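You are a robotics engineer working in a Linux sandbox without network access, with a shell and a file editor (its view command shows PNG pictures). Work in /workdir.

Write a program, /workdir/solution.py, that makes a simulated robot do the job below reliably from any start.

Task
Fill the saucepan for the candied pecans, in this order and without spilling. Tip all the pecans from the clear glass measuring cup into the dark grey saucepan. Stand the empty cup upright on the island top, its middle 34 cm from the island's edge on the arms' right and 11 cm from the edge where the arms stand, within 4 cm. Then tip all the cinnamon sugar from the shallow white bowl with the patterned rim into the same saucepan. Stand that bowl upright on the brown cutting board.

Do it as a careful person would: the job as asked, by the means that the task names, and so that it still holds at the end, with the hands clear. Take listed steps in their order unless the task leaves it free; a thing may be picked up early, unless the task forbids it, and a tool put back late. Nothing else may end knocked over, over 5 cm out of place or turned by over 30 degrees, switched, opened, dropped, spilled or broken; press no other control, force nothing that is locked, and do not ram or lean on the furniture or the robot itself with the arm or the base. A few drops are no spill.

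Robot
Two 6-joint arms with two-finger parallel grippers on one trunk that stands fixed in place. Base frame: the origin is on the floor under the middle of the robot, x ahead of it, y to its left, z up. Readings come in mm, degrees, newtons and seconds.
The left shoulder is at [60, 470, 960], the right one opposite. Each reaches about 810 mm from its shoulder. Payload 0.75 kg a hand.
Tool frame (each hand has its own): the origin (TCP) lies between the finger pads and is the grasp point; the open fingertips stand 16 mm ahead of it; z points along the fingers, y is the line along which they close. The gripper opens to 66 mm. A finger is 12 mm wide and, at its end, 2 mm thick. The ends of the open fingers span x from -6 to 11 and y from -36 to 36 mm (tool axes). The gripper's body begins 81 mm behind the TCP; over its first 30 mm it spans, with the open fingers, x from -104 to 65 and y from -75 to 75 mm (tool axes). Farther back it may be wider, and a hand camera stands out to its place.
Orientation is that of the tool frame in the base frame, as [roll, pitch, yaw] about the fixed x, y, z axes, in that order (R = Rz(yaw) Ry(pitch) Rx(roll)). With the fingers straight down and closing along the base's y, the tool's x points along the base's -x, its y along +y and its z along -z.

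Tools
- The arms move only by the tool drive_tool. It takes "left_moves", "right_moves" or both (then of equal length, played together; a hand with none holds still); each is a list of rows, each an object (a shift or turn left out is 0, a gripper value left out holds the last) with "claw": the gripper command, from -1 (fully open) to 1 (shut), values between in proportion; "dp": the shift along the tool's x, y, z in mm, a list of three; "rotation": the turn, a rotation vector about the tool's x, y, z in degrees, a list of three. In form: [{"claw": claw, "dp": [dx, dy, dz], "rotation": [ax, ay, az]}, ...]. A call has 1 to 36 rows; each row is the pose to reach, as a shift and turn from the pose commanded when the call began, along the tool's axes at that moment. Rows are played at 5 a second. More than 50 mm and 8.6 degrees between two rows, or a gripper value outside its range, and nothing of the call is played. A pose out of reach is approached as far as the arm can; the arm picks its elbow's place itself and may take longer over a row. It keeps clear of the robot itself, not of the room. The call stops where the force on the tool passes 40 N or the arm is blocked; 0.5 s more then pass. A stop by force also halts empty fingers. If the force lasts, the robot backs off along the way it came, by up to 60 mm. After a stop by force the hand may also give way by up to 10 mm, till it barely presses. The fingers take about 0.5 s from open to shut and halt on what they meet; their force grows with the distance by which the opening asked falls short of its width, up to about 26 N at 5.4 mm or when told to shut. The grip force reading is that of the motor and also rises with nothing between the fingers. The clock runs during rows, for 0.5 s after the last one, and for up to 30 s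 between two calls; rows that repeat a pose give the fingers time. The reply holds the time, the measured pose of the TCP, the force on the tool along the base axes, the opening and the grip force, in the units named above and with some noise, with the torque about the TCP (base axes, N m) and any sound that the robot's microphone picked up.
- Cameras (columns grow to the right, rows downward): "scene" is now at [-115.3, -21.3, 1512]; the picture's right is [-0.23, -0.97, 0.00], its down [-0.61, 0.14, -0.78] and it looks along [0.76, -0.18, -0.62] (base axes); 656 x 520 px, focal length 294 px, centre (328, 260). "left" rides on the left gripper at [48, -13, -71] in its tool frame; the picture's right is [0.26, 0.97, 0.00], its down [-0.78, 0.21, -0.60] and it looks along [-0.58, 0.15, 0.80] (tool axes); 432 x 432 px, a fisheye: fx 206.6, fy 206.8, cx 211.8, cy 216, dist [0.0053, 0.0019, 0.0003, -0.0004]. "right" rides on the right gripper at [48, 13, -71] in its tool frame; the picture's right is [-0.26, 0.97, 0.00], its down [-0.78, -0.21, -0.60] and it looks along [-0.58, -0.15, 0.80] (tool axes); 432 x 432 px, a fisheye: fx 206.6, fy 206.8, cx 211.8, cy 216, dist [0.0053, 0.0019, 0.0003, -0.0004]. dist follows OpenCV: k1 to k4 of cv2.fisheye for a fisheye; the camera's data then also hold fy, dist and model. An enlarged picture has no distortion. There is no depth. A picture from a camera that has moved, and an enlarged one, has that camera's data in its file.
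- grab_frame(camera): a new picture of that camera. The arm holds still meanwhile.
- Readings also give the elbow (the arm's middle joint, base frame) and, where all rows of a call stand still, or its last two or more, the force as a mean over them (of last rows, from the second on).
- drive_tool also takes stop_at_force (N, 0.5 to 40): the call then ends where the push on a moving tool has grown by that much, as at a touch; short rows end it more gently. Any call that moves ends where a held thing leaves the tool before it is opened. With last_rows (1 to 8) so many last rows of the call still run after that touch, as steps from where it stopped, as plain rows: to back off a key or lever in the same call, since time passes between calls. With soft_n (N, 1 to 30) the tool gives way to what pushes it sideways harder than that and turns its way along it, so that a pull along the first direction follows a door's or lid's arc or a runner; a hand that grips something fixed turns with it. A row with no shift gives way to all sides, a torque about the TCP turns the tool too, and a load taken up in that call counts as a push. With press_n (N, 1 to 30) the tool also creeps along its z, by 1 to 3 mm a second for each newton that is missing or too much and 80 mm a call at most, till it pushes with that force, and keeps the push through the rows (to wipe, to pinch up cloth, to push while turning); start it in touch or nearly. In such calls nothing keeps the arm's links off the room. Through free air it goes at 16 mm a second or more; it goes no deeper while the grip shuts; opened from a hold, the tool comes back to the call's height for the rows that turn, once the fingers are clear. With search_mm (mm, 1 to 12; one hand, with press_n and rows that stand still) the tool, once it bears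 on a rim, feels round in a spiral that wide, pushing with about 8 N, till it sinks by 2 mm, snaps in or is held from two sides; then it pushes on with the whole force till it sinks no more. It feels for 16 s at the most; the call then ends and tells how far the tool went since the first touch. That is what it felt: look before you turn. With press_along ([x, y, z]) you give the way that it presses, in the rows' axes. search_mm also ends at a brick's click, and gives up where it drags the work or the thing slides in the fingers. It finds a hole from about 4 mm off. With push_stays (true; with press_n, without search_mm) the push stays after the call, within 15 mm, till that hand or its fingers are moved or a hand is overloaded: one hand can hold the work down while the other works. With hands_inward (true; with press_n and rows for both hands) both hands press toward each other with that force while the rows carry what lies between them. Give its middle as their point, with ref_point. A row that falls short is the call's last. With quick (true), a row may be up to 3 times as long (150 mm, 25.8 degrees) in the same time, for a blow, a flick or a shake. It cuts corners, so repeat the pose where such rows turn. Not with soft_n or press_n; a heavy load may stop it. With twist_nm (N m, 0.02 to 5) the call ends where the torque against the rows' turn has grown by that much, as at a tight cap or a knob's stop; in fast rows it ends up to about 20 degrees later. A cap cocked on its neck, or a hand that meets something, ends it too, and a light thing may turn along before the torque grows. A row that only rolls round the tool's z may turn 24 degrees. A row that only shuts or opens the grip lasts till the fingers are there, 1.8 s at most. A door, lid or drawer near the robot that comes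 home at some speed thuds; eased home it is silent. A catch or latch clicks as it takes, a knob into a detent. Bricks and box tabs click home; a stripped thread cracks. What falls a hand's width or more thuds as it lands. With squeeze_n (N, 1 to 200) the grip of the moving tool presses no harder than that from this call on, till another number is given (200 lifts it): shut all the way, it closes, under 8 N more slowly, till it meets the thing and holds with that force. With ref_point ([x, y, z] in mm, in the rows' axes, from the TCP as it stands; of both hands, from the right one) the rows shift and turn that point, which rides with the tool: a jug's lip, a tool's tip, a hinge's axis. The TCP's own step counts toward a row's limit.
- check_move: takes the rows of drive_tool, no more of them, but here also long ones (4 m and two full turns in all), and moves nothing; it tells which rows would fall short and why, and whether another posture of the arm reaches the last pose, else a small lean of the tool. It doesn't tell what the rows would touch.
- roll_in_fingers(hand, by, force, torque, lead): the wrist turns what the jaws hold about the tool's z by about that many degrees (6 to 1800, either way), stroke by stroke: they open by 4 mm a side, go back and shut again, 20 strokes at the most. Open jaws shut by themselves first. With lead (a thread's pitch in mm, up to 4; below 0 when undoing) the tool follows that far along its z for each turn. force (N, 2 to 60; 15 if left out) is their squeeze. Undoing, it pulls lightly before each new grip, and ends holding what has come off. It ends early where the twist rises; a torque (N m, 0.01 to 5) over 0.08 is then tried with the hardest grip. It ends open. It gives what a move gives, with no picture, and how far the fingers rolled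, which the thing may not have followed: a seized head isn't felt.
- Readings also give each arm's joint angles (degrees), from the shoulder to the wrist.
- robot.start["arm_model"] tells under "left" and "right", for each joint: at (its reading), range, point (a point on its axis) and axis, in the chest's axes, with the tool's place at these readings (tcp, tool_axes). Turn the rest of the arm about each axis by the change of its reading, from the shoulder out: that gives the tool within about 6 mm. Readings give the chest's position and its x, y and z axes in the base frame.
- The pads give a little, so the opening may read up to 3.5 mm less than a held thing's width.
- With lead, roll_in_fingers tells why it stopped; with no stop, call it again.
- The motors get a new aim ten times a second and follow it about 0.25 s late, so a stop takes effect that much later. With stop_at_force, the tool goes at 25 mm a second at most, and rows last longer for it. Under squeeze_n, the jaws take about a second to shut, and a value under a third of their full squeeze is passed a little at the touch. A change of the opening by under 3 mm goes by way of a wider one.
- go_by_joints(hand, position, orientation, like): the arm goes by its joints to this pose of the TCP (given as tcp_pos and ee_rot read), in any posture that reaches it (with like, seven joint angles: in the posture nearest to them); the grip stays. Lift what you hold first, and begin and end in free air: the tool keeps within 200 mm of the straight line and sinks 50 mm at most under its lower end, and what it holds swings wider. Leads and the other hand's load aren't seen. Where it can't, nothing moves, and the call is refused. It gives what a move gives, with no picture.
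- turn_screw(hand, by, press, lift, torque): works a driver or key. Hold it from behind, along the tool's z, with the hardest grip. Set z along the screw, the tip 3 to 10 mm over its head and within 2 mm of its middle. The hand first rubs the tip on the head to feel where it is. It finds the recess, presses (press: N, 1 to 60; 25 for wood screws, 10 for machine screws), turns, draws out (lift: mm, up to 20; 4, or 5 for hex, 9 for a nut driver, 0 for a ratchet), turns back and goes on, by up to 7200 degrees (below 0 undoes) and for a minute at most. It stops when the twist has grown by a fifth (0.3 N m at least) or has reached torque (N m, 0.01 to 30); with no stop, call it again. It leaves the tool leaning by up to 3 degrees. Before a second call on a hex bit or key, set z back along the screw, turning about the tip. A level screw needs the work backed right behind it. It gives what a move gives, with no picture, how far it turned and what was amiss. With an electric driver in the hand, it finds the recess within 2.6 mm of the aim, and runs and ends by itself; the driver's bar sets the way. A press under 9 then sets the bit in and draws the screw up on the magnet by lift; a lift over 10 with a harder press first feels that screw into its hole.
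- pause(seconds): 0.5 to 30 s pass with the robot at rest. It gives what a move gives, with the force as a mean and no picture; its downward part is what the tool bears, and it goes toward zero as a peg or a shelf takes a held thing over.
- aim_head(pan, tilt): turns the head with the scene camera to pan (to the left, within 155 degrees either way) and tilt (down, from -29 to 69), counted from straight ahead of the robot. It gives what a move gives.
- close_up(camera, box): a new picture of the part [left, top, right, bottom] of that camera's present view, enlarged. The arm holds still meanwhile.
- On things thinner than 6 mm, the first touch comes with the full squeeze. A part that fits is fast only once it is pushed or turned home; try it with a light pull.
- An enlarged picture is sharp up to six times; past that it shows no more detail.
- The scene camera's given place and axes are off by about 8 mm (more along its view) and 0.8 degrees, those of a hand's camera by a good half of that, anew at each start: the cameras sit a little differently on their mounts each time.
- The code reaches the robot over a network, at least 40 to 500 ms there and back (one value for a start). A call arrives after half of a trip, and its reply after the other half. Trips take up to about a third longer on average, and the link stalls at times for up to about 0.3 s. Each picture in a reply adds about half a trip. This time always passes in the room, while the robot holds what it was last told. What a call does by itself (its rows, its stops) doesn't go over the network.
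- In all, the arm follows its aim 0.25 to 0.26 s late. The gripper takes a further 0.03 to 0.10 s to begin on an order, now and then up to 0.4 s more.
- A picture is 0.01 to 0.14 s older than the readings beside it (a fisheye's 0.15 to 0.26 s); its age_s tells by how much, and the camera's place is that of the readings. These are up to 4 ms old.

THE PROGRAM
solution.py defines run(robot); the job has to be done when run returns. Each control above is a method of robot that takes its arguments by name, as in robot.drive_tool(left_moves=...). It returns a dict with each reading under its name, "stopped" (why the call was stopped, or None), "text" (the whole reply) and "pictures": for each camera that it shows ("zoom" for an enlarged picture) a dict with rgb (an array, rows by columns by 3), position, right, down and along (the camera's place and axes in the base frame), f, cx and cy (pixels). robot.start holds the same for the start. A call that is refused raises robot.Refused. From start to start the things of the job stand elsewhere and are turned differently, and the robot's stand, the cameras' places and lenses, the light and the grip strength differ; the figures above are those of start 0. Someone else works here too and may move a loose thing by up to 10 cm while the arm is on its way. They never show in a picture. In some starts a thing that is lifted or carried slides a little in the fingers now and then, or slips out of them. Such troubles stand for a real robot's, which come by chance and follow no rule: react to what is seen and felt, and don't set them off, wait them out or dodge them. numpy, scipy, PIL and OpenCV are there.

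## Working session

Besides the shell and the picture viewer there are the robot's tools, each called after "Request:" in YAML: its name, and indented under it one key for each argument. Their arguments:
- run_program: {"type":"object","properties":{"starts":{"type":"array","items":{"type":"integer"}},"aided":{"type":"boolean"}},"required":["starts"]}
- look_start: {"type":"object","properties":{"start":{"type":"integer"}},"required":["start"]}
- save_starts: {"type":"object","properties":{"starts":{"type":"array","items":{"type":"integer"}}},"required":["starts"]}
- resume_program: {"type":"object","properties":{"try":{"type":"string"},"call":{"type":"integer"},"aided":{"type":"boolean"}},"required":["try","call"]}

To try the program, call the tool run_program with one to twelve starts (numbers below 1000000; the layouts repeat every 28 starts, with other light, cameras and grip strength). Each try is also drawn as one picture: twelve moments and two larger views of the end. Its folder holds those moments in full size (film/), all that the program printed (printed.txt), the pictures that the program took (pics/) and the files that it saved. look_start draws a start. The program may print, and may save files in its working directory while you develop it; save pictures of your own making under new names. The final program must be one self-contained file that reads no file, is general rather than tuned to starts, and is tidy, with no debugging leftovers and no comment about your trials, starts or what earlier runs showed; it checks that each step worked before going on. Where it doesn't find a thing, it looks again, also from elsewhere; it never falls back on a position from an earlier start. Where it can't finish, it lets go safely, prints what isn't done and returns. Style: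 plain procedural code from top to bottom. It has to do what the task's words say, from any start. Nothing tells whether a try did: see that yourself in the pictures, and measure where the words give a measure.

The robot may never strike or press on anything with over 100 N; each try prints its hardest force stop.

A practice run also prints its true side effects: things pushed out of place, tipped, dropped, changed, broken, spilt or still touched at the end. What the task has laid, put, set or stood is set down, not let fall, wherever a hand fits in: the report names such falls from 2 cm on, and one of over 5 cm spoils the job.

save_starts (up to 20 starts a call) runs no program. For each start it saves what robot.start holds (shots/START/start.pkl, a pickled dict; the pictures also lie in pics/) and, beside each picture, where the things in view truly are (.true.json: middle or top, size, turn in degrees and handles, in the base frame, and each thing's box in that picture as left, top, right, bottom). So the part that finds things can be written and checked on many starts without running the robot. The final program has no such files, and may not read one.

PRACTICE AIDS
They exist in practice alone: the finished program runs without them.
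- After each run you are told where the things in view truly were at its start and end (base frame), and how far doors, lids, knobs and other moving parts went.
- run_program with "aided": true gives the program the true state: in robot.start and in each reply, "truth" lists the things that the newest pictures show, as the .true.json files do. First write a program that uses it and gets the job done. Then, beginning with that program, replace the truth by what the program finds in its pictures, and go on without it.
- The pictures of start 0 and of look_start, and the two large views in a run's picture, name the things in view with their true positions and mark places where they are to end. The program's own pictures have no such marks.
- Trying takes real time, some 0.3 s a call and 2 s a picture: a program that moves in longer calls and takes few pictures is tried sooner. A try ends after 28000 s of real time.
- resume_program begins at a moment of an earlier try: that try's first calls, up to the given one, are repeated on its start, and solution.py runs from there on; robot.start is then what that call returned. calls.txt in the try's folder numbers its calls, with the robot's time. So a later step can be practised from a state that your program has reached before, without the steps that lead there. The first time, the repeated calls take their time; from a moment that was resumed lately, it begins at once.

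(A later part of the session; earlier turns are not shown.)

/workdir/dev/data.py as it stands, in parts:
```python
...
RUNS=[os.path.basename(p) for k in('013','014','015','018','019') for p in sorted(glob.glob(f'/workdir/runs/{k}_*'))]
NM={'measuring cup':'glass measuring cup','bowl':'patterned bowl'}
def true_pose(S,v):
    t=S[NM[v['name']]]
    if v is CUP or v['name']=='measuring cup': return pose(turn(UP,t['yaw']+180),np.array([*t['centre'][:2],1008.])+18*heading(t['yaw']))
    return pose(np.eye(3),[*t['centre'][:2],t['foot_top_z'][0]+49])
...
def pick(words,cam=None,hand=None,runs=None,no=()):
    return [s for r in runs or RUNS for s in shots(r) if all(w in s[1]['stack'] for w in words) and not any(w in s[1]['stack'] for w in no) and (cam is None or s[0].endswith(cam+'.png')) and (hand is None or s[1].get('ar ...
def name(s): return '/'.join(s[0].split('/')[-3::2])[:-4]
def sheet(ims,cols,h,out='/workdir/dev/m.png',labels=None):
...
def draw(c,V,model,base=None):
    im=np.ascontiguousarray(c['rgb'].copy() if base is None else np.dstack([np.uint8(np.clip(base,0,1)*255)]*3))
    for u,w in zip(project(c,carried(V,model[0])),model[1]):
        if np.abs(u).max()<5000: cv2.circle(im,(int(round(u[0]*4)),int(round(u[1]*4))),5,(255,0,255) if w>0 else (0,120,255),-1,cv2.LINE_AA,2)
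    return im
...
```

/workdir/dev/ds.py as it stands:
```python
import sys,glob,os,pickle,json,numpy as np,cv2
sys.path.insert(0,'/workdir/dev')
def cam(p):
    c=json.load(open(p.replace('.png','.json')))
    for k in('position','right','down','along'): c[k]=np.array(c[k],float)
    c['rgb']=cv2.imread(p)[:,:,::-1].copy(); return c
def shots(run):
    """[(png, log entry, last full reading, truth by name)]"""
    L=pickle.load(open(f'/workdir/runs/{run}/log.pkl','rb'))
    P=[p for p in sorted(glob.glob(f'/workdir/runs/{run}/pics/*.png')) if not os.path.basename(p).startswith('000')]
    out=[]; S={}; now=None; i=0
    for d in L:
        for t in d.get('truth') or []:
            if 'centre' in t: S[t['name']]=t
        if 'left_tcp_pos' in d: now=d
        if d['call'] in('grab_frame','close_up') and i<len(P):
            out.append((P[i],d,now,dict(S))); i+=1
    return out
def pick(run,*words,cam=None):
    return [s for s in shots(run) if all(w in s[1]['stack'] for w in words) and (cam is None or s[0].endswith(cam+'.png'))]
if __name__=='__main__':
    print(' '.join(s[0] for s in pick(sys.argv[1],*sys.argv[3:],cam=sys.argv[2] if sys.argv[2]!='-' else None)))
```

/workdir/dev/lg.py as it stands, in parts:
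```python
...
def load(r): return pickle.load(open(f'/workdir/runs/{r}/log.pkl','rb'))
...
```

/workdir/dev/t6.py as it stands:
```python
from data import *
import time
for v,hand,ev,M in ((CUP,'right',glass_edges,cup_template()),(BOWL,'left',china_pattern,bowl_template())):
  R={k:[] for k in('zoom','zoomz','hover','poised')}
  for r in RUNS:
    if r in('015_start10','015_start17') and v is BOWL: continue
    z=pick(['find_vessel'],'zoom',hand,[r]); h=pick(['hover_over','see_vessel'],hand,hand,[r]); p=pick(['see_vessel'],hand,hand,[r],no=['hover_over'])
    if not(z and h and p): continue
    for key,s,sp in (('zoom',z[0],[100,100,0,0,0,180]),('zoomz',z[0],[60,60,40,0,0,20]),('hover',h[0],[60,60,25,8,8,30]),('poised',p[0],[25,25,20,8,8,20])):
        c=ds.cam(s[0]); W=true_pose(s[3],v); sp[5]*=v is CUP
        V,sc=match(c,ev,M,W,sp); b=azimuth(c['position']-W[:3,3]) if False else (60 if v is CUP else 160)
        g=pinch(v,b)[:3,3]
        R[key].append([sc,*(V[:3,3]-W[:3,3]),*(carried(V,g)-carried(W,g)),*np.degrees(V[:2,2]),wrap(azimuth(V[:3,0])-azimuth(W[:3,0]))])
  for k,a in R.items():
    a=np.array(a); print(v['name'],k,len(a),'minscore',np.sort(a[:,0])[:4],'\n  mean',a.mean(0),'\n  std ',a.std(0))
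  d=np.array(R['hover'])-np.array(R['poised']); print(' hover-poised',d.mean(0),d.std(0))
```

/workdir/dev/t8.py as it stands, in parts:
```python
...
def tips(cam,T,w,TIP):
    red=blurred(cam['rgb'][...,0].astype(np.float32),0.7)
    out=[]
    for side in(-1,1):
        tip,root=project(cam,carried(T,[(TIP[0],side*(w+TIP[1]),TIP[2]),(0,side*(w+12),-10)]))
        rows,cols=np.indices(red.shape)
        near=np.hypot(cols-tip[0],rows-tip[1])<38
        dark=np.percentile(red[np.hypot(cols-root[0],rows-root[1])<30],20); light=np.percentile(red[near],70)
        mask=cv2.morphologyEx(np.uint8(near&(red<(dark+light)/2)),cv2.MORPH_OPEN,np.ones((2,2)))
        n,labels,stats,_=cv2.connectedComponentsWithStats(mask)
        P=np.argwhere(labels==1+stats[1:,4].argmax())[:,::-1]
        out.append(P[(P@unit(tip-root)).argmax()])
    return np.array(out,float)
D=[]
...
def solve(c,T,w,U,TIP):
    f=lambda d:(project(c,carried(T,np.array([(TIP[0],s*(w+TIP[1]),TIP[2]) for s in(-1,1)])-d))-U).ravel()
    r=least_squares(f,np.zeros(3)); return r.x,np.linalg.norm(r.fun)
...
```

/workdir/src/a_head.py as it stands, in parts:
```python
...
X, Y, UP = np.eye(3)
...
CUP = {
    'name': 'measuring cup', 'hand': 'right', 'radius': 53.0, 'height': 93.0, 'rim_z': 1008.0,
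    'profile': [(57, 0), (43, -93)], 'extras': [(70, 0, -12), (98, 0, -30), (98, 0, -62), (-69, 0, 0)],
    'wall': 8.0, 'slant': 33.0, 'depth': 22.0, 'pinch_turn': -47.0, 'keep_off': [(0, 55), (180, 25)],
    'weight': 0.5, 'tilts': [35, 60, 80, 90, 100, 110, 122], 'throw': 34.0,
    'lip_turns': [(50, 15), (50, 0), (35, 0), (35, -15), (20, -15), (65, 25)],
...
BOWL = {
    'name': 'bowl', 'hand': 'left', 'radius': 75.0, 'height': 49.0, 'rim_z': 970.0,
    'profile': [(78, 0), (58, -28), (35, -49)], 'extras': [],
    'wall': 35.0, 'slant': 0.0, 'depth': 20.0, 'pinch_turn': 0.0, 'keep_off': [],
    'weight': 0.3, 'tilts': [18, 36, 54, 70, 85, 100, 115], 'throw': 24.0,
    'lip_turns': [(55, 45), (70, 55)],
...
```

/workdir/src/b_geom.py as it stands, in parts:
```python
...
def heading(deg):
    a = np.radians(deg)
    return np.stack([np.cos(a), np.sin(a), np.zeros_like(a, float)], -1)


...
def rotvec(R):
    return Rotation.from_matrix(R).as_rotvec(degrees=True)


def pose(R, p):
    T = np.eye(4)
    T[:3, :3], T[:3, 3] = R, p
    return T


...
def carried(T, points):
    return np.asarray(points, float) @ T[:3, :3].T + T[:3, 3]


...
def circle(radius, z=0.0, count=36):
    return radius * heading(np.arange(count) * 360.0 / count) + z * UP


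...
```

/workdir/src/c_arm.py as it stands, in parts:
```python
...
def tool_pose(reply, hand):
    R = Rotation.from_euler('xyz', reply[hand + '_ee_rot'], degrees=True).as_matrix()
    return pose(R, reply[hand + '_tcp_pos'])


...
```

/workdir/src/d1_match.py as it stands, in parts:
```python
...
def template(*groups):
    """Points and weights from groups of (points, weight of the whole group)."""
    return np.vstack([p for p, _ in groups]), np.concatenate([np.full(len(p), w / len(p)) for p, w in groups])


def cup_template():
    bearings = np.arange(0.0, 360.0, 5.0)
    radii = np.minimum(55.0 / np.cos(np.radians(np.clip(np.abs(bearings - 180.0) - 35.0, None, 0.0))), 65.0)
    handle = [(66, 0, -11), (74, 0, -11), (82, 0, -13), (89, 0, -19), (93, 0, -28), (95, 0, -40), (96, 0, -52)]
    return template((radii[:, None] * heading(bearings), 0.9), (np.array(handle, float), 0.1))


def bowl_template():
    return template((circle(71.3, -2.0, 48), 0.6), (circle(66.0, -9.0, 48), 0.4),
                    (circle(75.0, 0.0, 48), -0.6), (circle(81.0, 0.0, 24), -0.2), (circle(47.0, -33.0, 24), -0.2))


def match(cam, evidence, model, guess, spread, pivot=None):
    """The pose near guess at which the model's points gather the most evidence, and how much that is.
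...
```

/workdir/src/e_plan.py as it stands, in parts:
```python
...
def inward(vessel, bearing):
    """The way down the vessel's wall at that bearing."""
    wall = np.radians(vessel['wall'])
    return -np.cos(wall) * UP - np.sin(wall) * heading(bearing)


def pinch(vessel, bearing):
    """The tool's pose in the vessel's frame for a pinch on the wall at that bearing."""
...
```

View /workdir/dev/m.png

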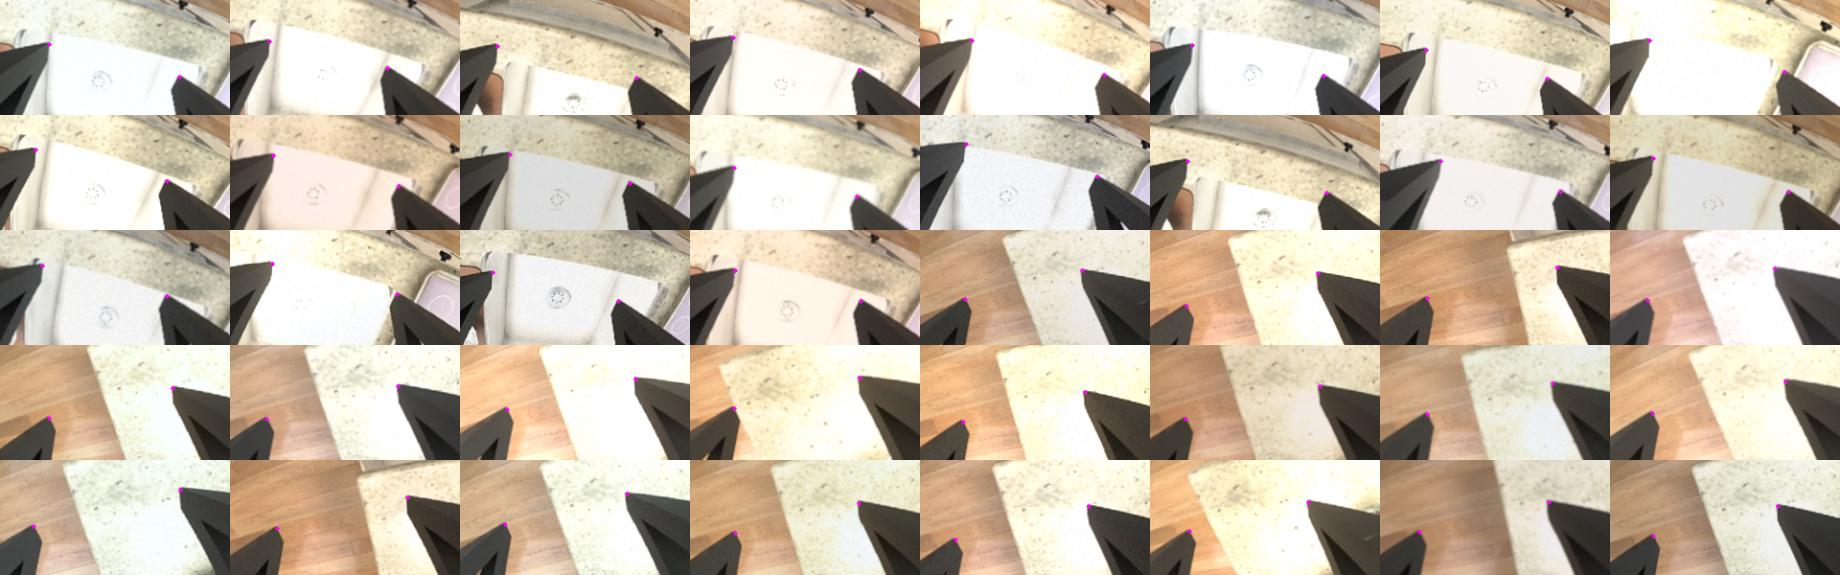

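```bash
cd /workdir/dev; cat >> t8.py <<'E'
bad=[d for d in D if solve(*d[2:],(7.5,0,16))[1]>1.5]
ims=[]
for d in bad:
    print(d[:2],solve(*d[2:],(7.5,0,16))); im=d[2]['rgb'].copy()
    for u in d[5]: cv2.circle(im,tuple(int(x) for x in u),2,(255,0,255),-1)
    ims.append(im)
sheet(ims,3,432)
pickle.dump({(d[0],d[1]):solve(*d[2:],(7.5,0,16))[0] for d in D},open('mounts.pkl','wb'))
E
python3 t8.py | tail -4
python3 - <<'E'
s=open('t6.py').read()
s=s.replace("W=true_pose(s[3],v);","W=true_pose(s[3],v)\n        if 'zoom' not in key: c['position']=c['position']+tool_pose(s[2],hand)[:3,:3]@MO[r,hand]\n       ")
s=s.replace("import time","MO=pickle.load(open('mounts.pkl','rb'))").replace("('zoom',z[0],[100,100,0,0,0,180]),","").replace("('zoom','zoomz'","('zoomz'").replace("[60,60,40,0,0,20]","[100,100,35,0,0,180]")
open('t6.py','w').write(s)
E
sed -i 's/circle(71.3, -2.0, 48), 0.6), (circle(66.0, -9.0, 48), 0.4/circle(72.3, -2.0, 48), 0.6), (circle(67.0, -9.0, 48), 0.4/; s/circle(75.0, 0.0, 48), -0.6), (circle(81.0/circle(76.0, 0.0, 48), -0.6), (circle(82.0/' ../src/d1_match.py; python3 t6.py
```

```text
('014_start12', 'left') (array([-3.83, -3.88,  4.76]), np.float64(1.5695447929933448))
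('015_start15', 'right') (array([-1.28,  1.66,  6.16]), np.float64(1.5915215958483264))
('019_start32', 'left') (array([-10.5 ,  -1.28,   9.31]), np.float64(16.61297540791262))
('019_start45', 'right') (array([-2.46, -1.05, -1.69]), np.float64(1.6795409073708385))
measuring cup zoomz 41 minscore [0.84 0.84 0.84 0.86] 
  mean [ 0.89  4.73 -4.26 -3.93  4.41 -5.15 -3.93  0.    0.    1.08] 
  std  [ 0.02  7.44  8.5  10.38  7.42  8.45 10.38  0.    0.    0.56]
measuring cup hover 41 minscore [0.61 0.8  0.82 0.84] 
  mean [ 0.93  3.7  -0.74 -4.93  3.72 -0.53 -4.64  0.26 -0.16 -0.22] 
  std  [0.07 2.72 3.77 2.65 2.85 4.39 2.76 1.47 1.7  1.97]
measuring cup poised 41 minscore [0.82 0.84 0.85 0.86] 
  mean [ 0.88  2.7  -2.35 -6.14  3.44 -0.97 -6.35 -0.47 -0.4  -1.56] 
  std  [0.02 1.66 2.08 3.57 1.63 2.16 3.59 1.5  1.63 2.28]
 hover-poised [0.04 1.   1.62 1.21 0.28 0.43 1.71 0.73 0.25 1.35] [0.06 2.12 3.97 1.81 2.15 3.73 2.03 0.8  1.02 1.48]
bowl zoomz 38 minscore [0.45 0.48 0.52 0.55] 
  mean [ 0.6  -6.53 -0.11  3.2  -6.53 -0.11  3.2   0.    0.    0.  ] 
  std  [ 0.04  8.01  9.24 10.33  8.01  9.24 10.33  0.    0.    0.  ]
bowl hover 38 minscore [0.19 0.31 0.38 0.38] 
  mean [ 0.46  2.2  -0.73 -4.05  2.21 -1.02 -4.35  0.05  1.   -0.02] 
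  std  [0.07 3.18 3.1  5.41 3.54 3.35 4.15 1.78 2.78 0.07]
bowl poised 38 minscore [0.27 0.27 0.3  0.31] 
  mean [ 0.41 -0.56  1.77 -4.38 -0.66  1.62 -4.1   0.43  0.54 -0.03] 
  std  [0.07 1.87 5.28 6.2  1.99 4.77 4.53 2.02 2.59 0.08]
 hover-poised [ 0.05  2.76 -2.5   0.32  2.86 -2.64 -0.25 -0.38  0.46  0.01] [0.07 2.89 5.13 1.53 2.91 5.19 1.89 0.64 0.58 0.02]
```

View /workdir/dev/m.png

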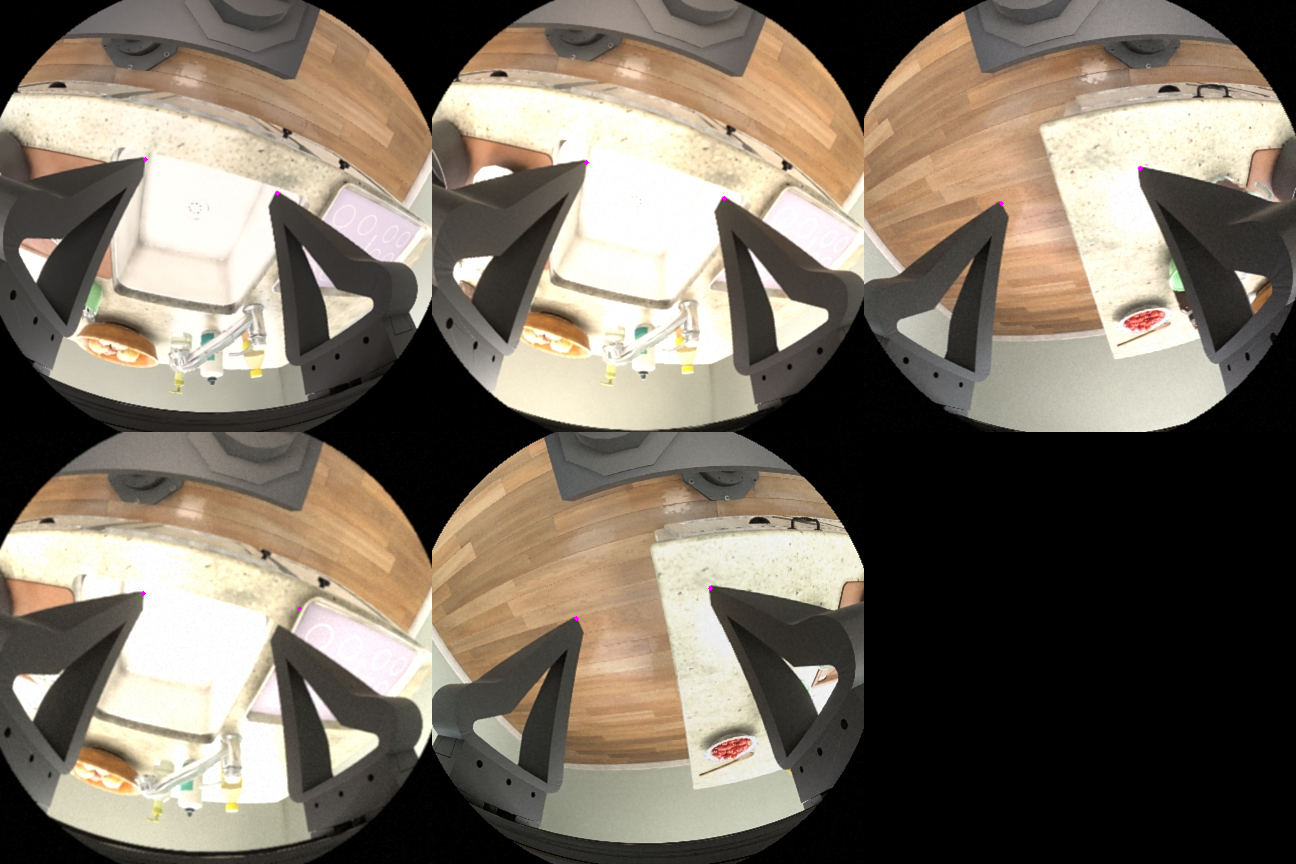

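```bash
cd /workdir; python3 - <<'E'
s=open('src/d1_match.py').read()
s=s.replace("circle(72.3, -2.0, 48), 0.6), (circle(67.0","circle(72.7, -2.0, 48), 0.6), (circle(67.3").replace("circle(76.0, 0.0, 48)","circle(76.4, 0.0, 48)")
s=s.replace("radii[:, None] * heading(bearings), 0.9","radii[:, None] * heading(bearings) - 2.5 * UP, 0.9")
open('src/d1_match.py','w').write(s)
E
cd dev; sed -i 's/red<(dark+light)\/2/red<np.sqrt(dark*light)/' t8.py; python3 t8.py | tail -6
cat >> data.py <<'E'
MO=pickle.load(open('/workdir/dev/mounts.pkl','rb'))
def hcam(s):
    c=ds.cam(s[0]); hand=s[1]['arm']['hand']; r=s[0].split('/')[-3]
    if (r,hand) in MO: c['position']=c['position']+tool_pose(s[2],hand)[:3,:3]@MO[r,hand]
    return c
E
cat > t9.py <<'E'
from data import *
import sys
v,hand,ev,M=((CUP,'right',glass_edges,cup_template()),(BOWL,'left',china_pattern,bowl_template()))[int(sys.argv[1])]
out=[]
for r in RUNS[int(sys.argv[2])::int(sys.argv[3])]:
  line=r
  for s in pick(['measure_grip'],hand,hand,[r]):
    h=s[1]['arm']['hold']
    if h is None: continue
    c=hcam(s); T=tool_pose(s[2],hand); G=pinch(v,h['bearing']); W=T@np.linalg.inv(G)
    b=h['bearing']; down=inward(v,b); al=heading(b-90); F=W@pose(np.c_[al,np.cross(down,al),down],G[:3,3])
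    V,sc=match(c,ev,M,W,[14,4,22,14,35,6],F)
    g=np.linalg.inv(V)@T; D=np.linalg.inv(F)@V@np.linalg.inv(W)@F
    rv=rotvec(D[:3,:3]); t=s[3][NM[v['name']]]
    line+=' |%.2f d%.0f y%.0f h%.0f t%.0f'%(sc,-g[2,3]/np.cos(np.radians(v['wall'])),D[1,3],rv[0],rv[1])
    out.append((sc,draw(c,V,M)[:300,:330],name(s)+' %.2f'%sc,draw(c,V,(np.zeros((0,3)),[]),ev(c,c['f']/np.linalg.norm(W[:3,3]-c['position'])))[:300,:330]))
  print(line)
out.sort(key=lambda x:x[0]); o=out[:9]+out[9::len(out)//9][:9]
sheet([i for x in o for i in (x[1],x[3])],6,270,labels=[l for x in o for l in(x[2],'')])
E
python3 t9.py 0 0 3
```

```text
('014_start11', 'left') (array([-0.04,  0.24, -0.46]), np.float64(1.5931141688878612))
('014_start12', 'left') (array([-3.56, -3.46,  4.93]), np.float64(2.36604850449583))
('015_start14', 'left') (array([-1.01, -0.75,  6.94]), np.float64(1.6651463890280624))
('015_start15', 'right') (array([-0.91,  1.76,  6.41]), np.float64(1.6547898360431756))
('015_start19', 'right') (array([ 0.55,  5.38, -2.21]), np.float64(1.7780644553651466))
('019_start27', 'right') (array([-0.88, -8.6 ,  9.41]), np.float64(1.8389966429144067))
013_start0 |0.80 d13 y1 h11 t-12 |0.75 d11 y3 h14 t-12 |0.71 d11 y4 h14 t-13 |0.73 d11 y3 h14 t-13 |0.73 d11 y4 h14 t-13 |0.78 d10 y3 h14 t-14 |0.77 d12 y4 h14 t-13 |0.61 d13 y4 h-0 t3
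014_start11 |0.78 d15 y3 h9 t-12 |0.77 d13 y3 h14 t-11 |0.78 d14 y3 h14 t-10 |0.80 d13 y3 h14 t-10 |0.79 d13 y3 h14 t-10 |0.77 d14 y3 h13 t-11 |0.83 d14 y2 h14 t-10 |0.67 d6 y1 h14 t-15
014_start3 |0.81 d11 y1 h14 t-14 |0.62 d4 y-1 h15 t-15 |0.64 d4 y-1 h15 t-16 |0.58 d3 y-1 h15 t-17 |0.57 d2 y-1 h15 t-18 |0.62 d4 y3 h15 t-16 |0.55 d4 y2 h13 t-11 |0.39 d2 y1 h13 t-6
014_start6 |0.78 d12 y0 h12 t-9 |0.79 d12 y1 h13 t-9 |0.81 d12 y1 h12 t-10 |0.82 d12 y2 h12 t-10 |0.80 d12 y1 h13 t-9 |0.69 d7 y3 h14 t-13 |0.56 d2 y-1 h15 t-16 |0.52 d3 y1 h13 t-5
014_start9 |0.81 d12 y-0 h10 t-12 |0.75 d8 y2 h15 t-10 |0.76 d8 y3 h14 t-11 |0.86 d12 y-0 h10 t-10 |0.87 d12 y-1 h12 t-9 |0.88 d9 y0 h14 t-10 |0.87 d9 y-0 h14 t-11 |0.88 d9 y-0 h14 t-11 |0.86 d8 y-1 h14 t-13 |0.84 d8 y2 h14 t-12 |0.85 d7 y1 h14 t-12
015_start14 |0.81 d18 y3 h8 t-9 |0.80 d18 y2 h13 t-9 |0.81 d19 y1 h14 t-8 |0.82 d18 y1 h13 t-8 |0.82 d18 y1 h14 t-7 |0.78 d18 y2 h14 t-7 |0.83 d13 y4 h13 t-11 |0.59 d6 y4 h14 t-16
015_start17 |0.81 d19 y3 h12 t-8 |0.83 d18 y2 h12 t-6 |0.83 d19 y2 h12 t-6 |0.84 d19 y1 h13 t-6 |0.83 d19 y1 h13 t-6 |0.80 d17 y4 h12 t-7 |0.80 d19 y3 h12 t-7 |0.78 d18 y2 h13 t-6 |0.81 d18 y2 h10 t-7 |0.83 d17 y2 h13 t-7 |0.79 d17 y2 h14 t-6 |0.77 d17 y2 h14 t-6 |0.78 d17 y2 h14 t-6 |0.71 d16 y4 h13 t-8 |0.77 d18 y3 h12 t-7 |0.80 d15 y4 h14 t-8 |0.76 d24 y2 h12 t-5 |0.52 d12 y1 h14 t-4 |0.82 d18 y4 h14 t-5 |0.82 d18 y3 h14 t-5 |0.81 d18 y4 h14 t-5 |0.79 d17 y4 h14 t-6 |0.81 d19 y3 h14 t-5 |0.67 d17 y4 h14 t-5
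015_start20 |0.82 d12 y1 h11 t-14 |0.74 d8 y3 h14 t-13 |0.72 d9 y3 h14 t-13 |0.70 d9 y3 h14 t-14 |0.79 d9 y3 h14 t-14 |0.77 d8 y3 h15 t-13 |0.81 d9 y4 h15 t-15 |0.63 d4 y-1 h15 t-18
015_start23 |0.82 d15 y2 h9 t-12 |0.79 d13 y3 h13 t-12 |0.82 d15 y3 h14 t-11 |0.83 d13 y4 h13 t-12 |0.83 d14 y4 h14 t-11 |0.75 d13 y4 h14 t-10 |0.85 d14 y2 h14 t-11 |0.64 d9 y4 h14 t-14
018_start2 |0.82 d15 y1 h9 t-10 |0.79 d15 y0 h14 t-8 |0.80 d16 y1 h14 t-8 |0.81 d16 y1 h14 t-8 |0.80 d14 y3 h13 t-9 |0.80 d14 y2 h13 t-8 |0.84 d14 y3 h13 t-9 |0.61 d5 y-1 h14 t-16
019_start25 |0.81 d18 y1 h8 t-8 |0.72 d11 y2 h14 t-8 |0.65 d9 y2 h14 t-9 |0.65 d10 y0 h14 t-7 |0.66 d10 y2 h14 t-8 |0.58 d10 y3 h14 t-8 |0.68 d13 y4 h14 t-8 |0.67 d8 y0 h13 t-12
019_start28 |0.82 d21 y1 h6 t-4 |0.80 d20 y3 h11 t-4 |0.81 d20 y2 h11 t-4 |0.82 d20 y3 h11 t-4 |0.80 d20 y3 h11 t-4 |0.79 d17 y2 h14 t-5 |0.81 d18 y4 h13 t-5 |0.59 d8 y3 h15 t-10
019_start31 |0.82 d15 y-0 h10 t-9 |0.78 d13 y2 h14 t-9 |0.79 d13 y2 h14 t-8 |0.81 d14 y3 h14 t-9 |0.81 d13 y3 h14 t-10 |0.76 d14 y4 h14 t-9 |0.81 d14 y3 h14 t-10 |0.56 d17 y1 h2 t9
019_start38 |0.86 d16 y1 h11 t-11 |0.85 d16 y1 h13 t-10 |0.87 d16 y1 h13 t-10 |0.86 d17 y2 h13 t-11 |0.85 d15 y3 h13 t-11 |0.79 d15 y2 h14 t-10 |0.81 d15 y3 h14 t-10 |0.77 d13 y2 h14 t-13
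```

View /workdir/dev/m.png

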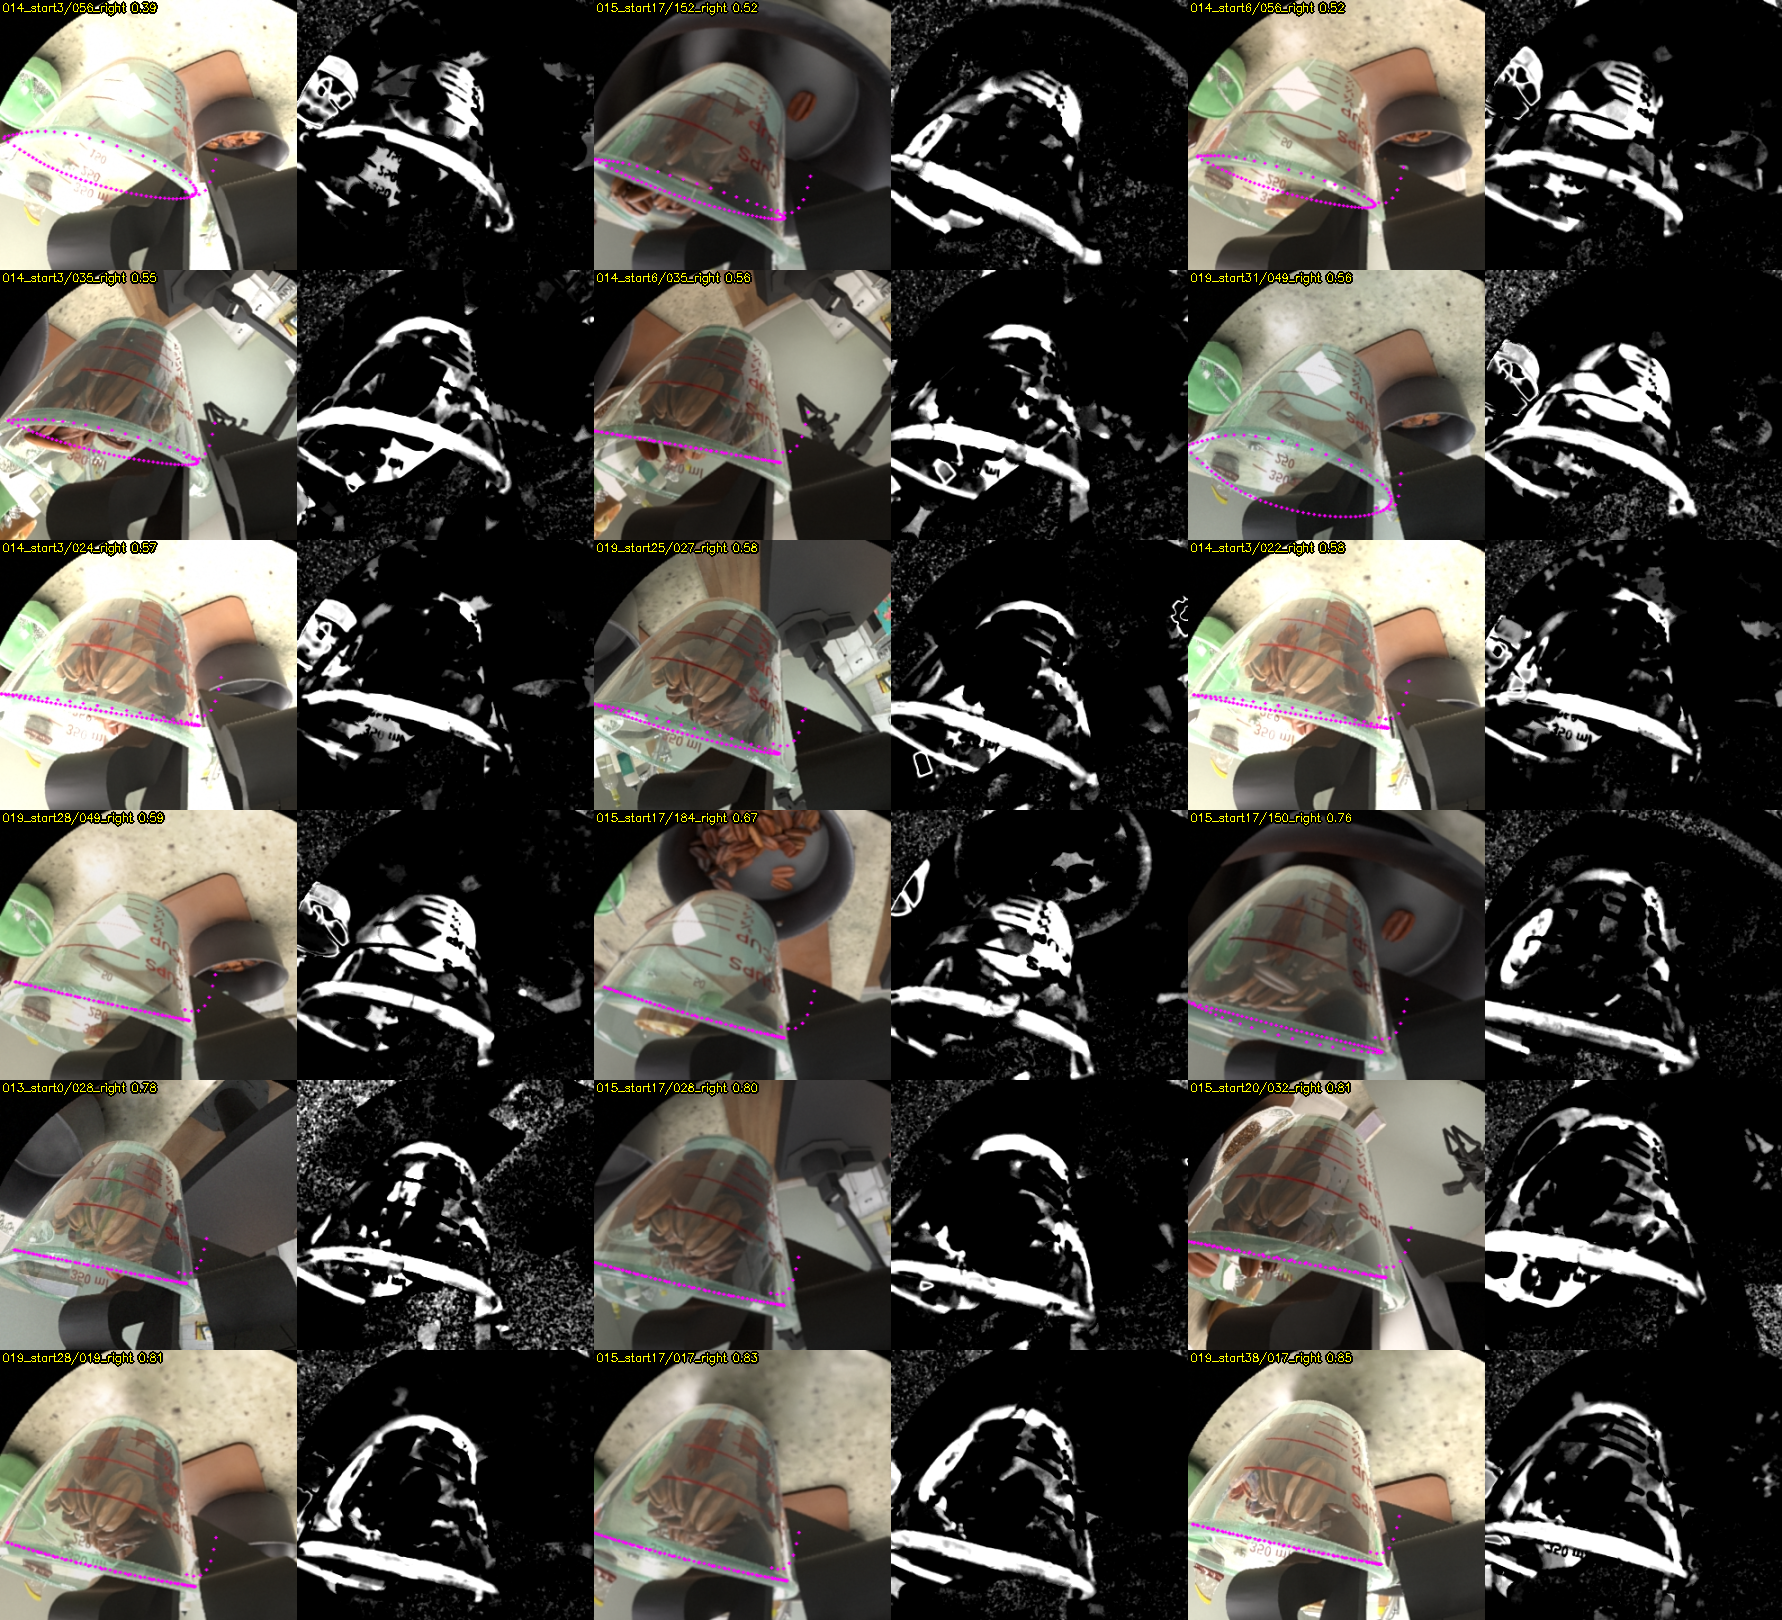

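```bash
cd /workdir/dev; python3 - <<'E'
from data import *
print(carried(pinch(CUP,60),[48,13,-71]),pinch(CUP,60)[:3,3],carried(pinch(BOWL,0),[48,-13,-71]))
s=open('t9.py').read()
s=s.replace("    V,sc=match(c,ev,M,W","    if v is CUP: M=held_cup_template(b)\n    V,sc=match(c,ev,M,W")
s=s.replace("out=[]\n","""out=[]
def arc(r,z,a,b,n=24): return r*heading(np.linspace(a,b,n))+z*UP
def held_cup_template(b):
    return template((arc(55.5,-2.5,b-15,b+75),0.6),(arc(55.5,3,b+10,b+75),-0.2),(arc(55,-8,b+10,b+75),-0.2),(arc(41,-89,b+5,b+95),0.4),(arc(46,-97,b+5,b+95),-0.3))
""")
open('t9.py','w').write(s)
E
python3 t9.py 0 0 3
```

```text
[-30.32  95.4    9.48] [ 29.27  40.77 -21.79] [93.6  48.   49.23]
013_start0 |0.81 d16 y3 h-2 t0 |0.85 d15 y3 h1 t2 |0.85 d18 y3 h-1 t5 |0.84 d15 y3 h1 t2 |0.87 d17 y3 h-0 t4 |0.87 d13 y3 h4 t2 |0.87 d17 y4 h-0 t3 |0.72 d16 y3 h-0 t5
014_start11 |0.80 d16 y4 h-1 t-3 |0.82 d15 y3 h4 t1 |0.84 d17 y3 h3 t2 |0.85 d16 y3 h3 t1 |0.84 d16 y3 h3 t2 |0.85 d16 y4 h3 t2 |0.91 d16 y4 h0 t2 |0.68 d15 y4 h2 t5
014_start3 |0.82 d12 y4 h-2 t-2 |0.80 d11 y3 h4 t1 |0.72 d10 y4 h7 t1 |0.73 d11 y4 h6 t2 |0.57 d10 y4 h11 t-3 |0.73 d11 y2 h3 t2 |0.86 d11 y3 h0 t3 |0.64 d11 y2 h1 t13
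014_start6 |0.82 d11 y3 h3 t-3 |0.86 d13 y2 h2 t-2 |0.88 d12 y2 h3 t-2 |0.87 d13 y2 h3 t-3 |0.86 d13 y2 h2 t-2 |0.80 d9 y2 h4 t2 |0.80 d8 y2 h2 t4 |0.70 d9 y2 h-2 t8
014_start9 |0.65 d12 y4 h-4 t-4 |0.67 d12 y3 h3 t-1 |0.74 d13 y2 h2 t-1 |0.84 d12 y4 h-3 t-4 |0.85 d12 y4 h-3 t-2 |0.84 d11 y4 h-2 t-1 |0.82 d11 y4 h-2 t0 |0.81 d12 y3 h-2 t0 |0.68 d9 y4 h-2 t-1 |0.73 d11 y3 h-1 t1 |0.51 d11 y1 h9 t-6
015_start14 |0.80 d19 y3 h-1 t-1 |0.81 d19 y3 h3 t1 |0.82 d19 y4 h3 t1 |0.81 d19 y4 h2 t3 |0.81 d19 y3 h2 t1 |0.81 d19 y4 h2 t4 |0.85 d15 y4 h3 t3 |0.58 d13 y2 h6 t-0
015_start17 |0.91 d20 y2 h2 t1 |0.92 d21 y1 h2 t4 |0.94 d20 y2 h3 t2 |0.94 d20 y2 h4 t3 |0.95 d21 y2 h2 t4 |0.90 d21 y4 h3 t3 |0.87 d20 y4 h4 t2 |0.80 d20 y2 h4 t4 |0.92 d20 y2 h0 t1 |0.91 d20 y2 h2 t3 |0.93 d21 y1 h2 t3 |0.94 d20 y2 h2 t4 |0.94 d20 y2 h2 t3 |0.86 d19 y4 h3 t3 |0.80 d20 y3 h3 t2 |0.85 d18 y3 h2 t3 |0.84 d25 y3 h3 t3 |0.78 d28 y4 h7 t15 |0.81 d23 y4 h0 t12 |0.79 d22 y4 h1 t12 |0.82 d22 y4 h1 t12 |0.95 d23 y3 h-1 t12 |0.86 d24 y4 h-1 t13 |0.77 d23 y4 h-0 t15
015_start20 |0.74 d14 y3 h-3 t-3 |0.76 d13 y3 h2 t-1 |0.83 d15 y2 h2 t1 |0.81 d12 y4 h3 t-2 |0.86 d15 y3 h2 t1 |0.88 d13 y4 h1 t0 |0.79 d11 y3 h4 t-2 |0.78 d14 y2 h-0 t6
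015_start23 |0.81 d16 y3 h0 t-2 |0.80 d17 y3 h2 t1 |0.83 d17 y4 h2 t1 |0.82 d18 y4 h3 t0 |0.82 d17 y4 h3 t1 |0.83 d16 y4 h3 t2 |0.83 d17 y3 h3 t1 |0.68 d18 y3 h-2 t6
018_start2 |0.80 d15 y4 h-1 t-2 |0.82 d17 y2 h1 t2 |0.83 d16 y3 h2 t-1 |0.86 d17 y3 h1 t2 |0.84 d16 y3 h1 t2 |0.85 d17 y2 h2 t3 |0.80 d16 y3 h2 t1 |0.75 d13 y3 h0 t7
019_start25 |0.83 d18 y3 h-1 t-0 |0.86 d21 y2 h4 t6 |0.87 d20 y2 h5 t7 |0.88 d20 y2 h5 t7 |0.87 d20 y3 h5 t7 |0.85 d20 y2 h8 t8 |0.81 d19 y4 h7 t6 |0.71 d15 y4 h3 t8
019_start28 |0.90 d20 y3 h-0 t-0 |0.93 d20 y3 h3 t3 |0.94 d20 y4 h3 t2 |0.90 d20 y4 h3 t3 |0.92 d21 y4 h3 t3 |0.91 d20 y3 h2 t7 |0.84 d20 y3 h2 t7 |0.74 d16 y4 h-1 t14
019_start31 |0.87 d18 y2 h-3 t1 |0.91 d19 y1 h0 t4 |0.92 d20 y1 h0 t4 |0.94 d20 y1 h0 t4 |0.93 d20 y1 h0 t4 |0.88 d17 y4 h3 t3 |0.82 d16 y4 h2 t2 |0.84 d21 y2 h-1 t14
019_start38 |0.80 d17 y3 h1 t-1 |0.82 d18 y3 h2 t-0 |0.83 d17 y3 h3 t-1 |0.83 d19 y3 h3 t0 |0.78 d17 y3 h3 t0 |0.81 d17 y3 h2 t1 |0.91 d16 y4 h3 t0 |0.68 d17 y2 h-2 t6
```

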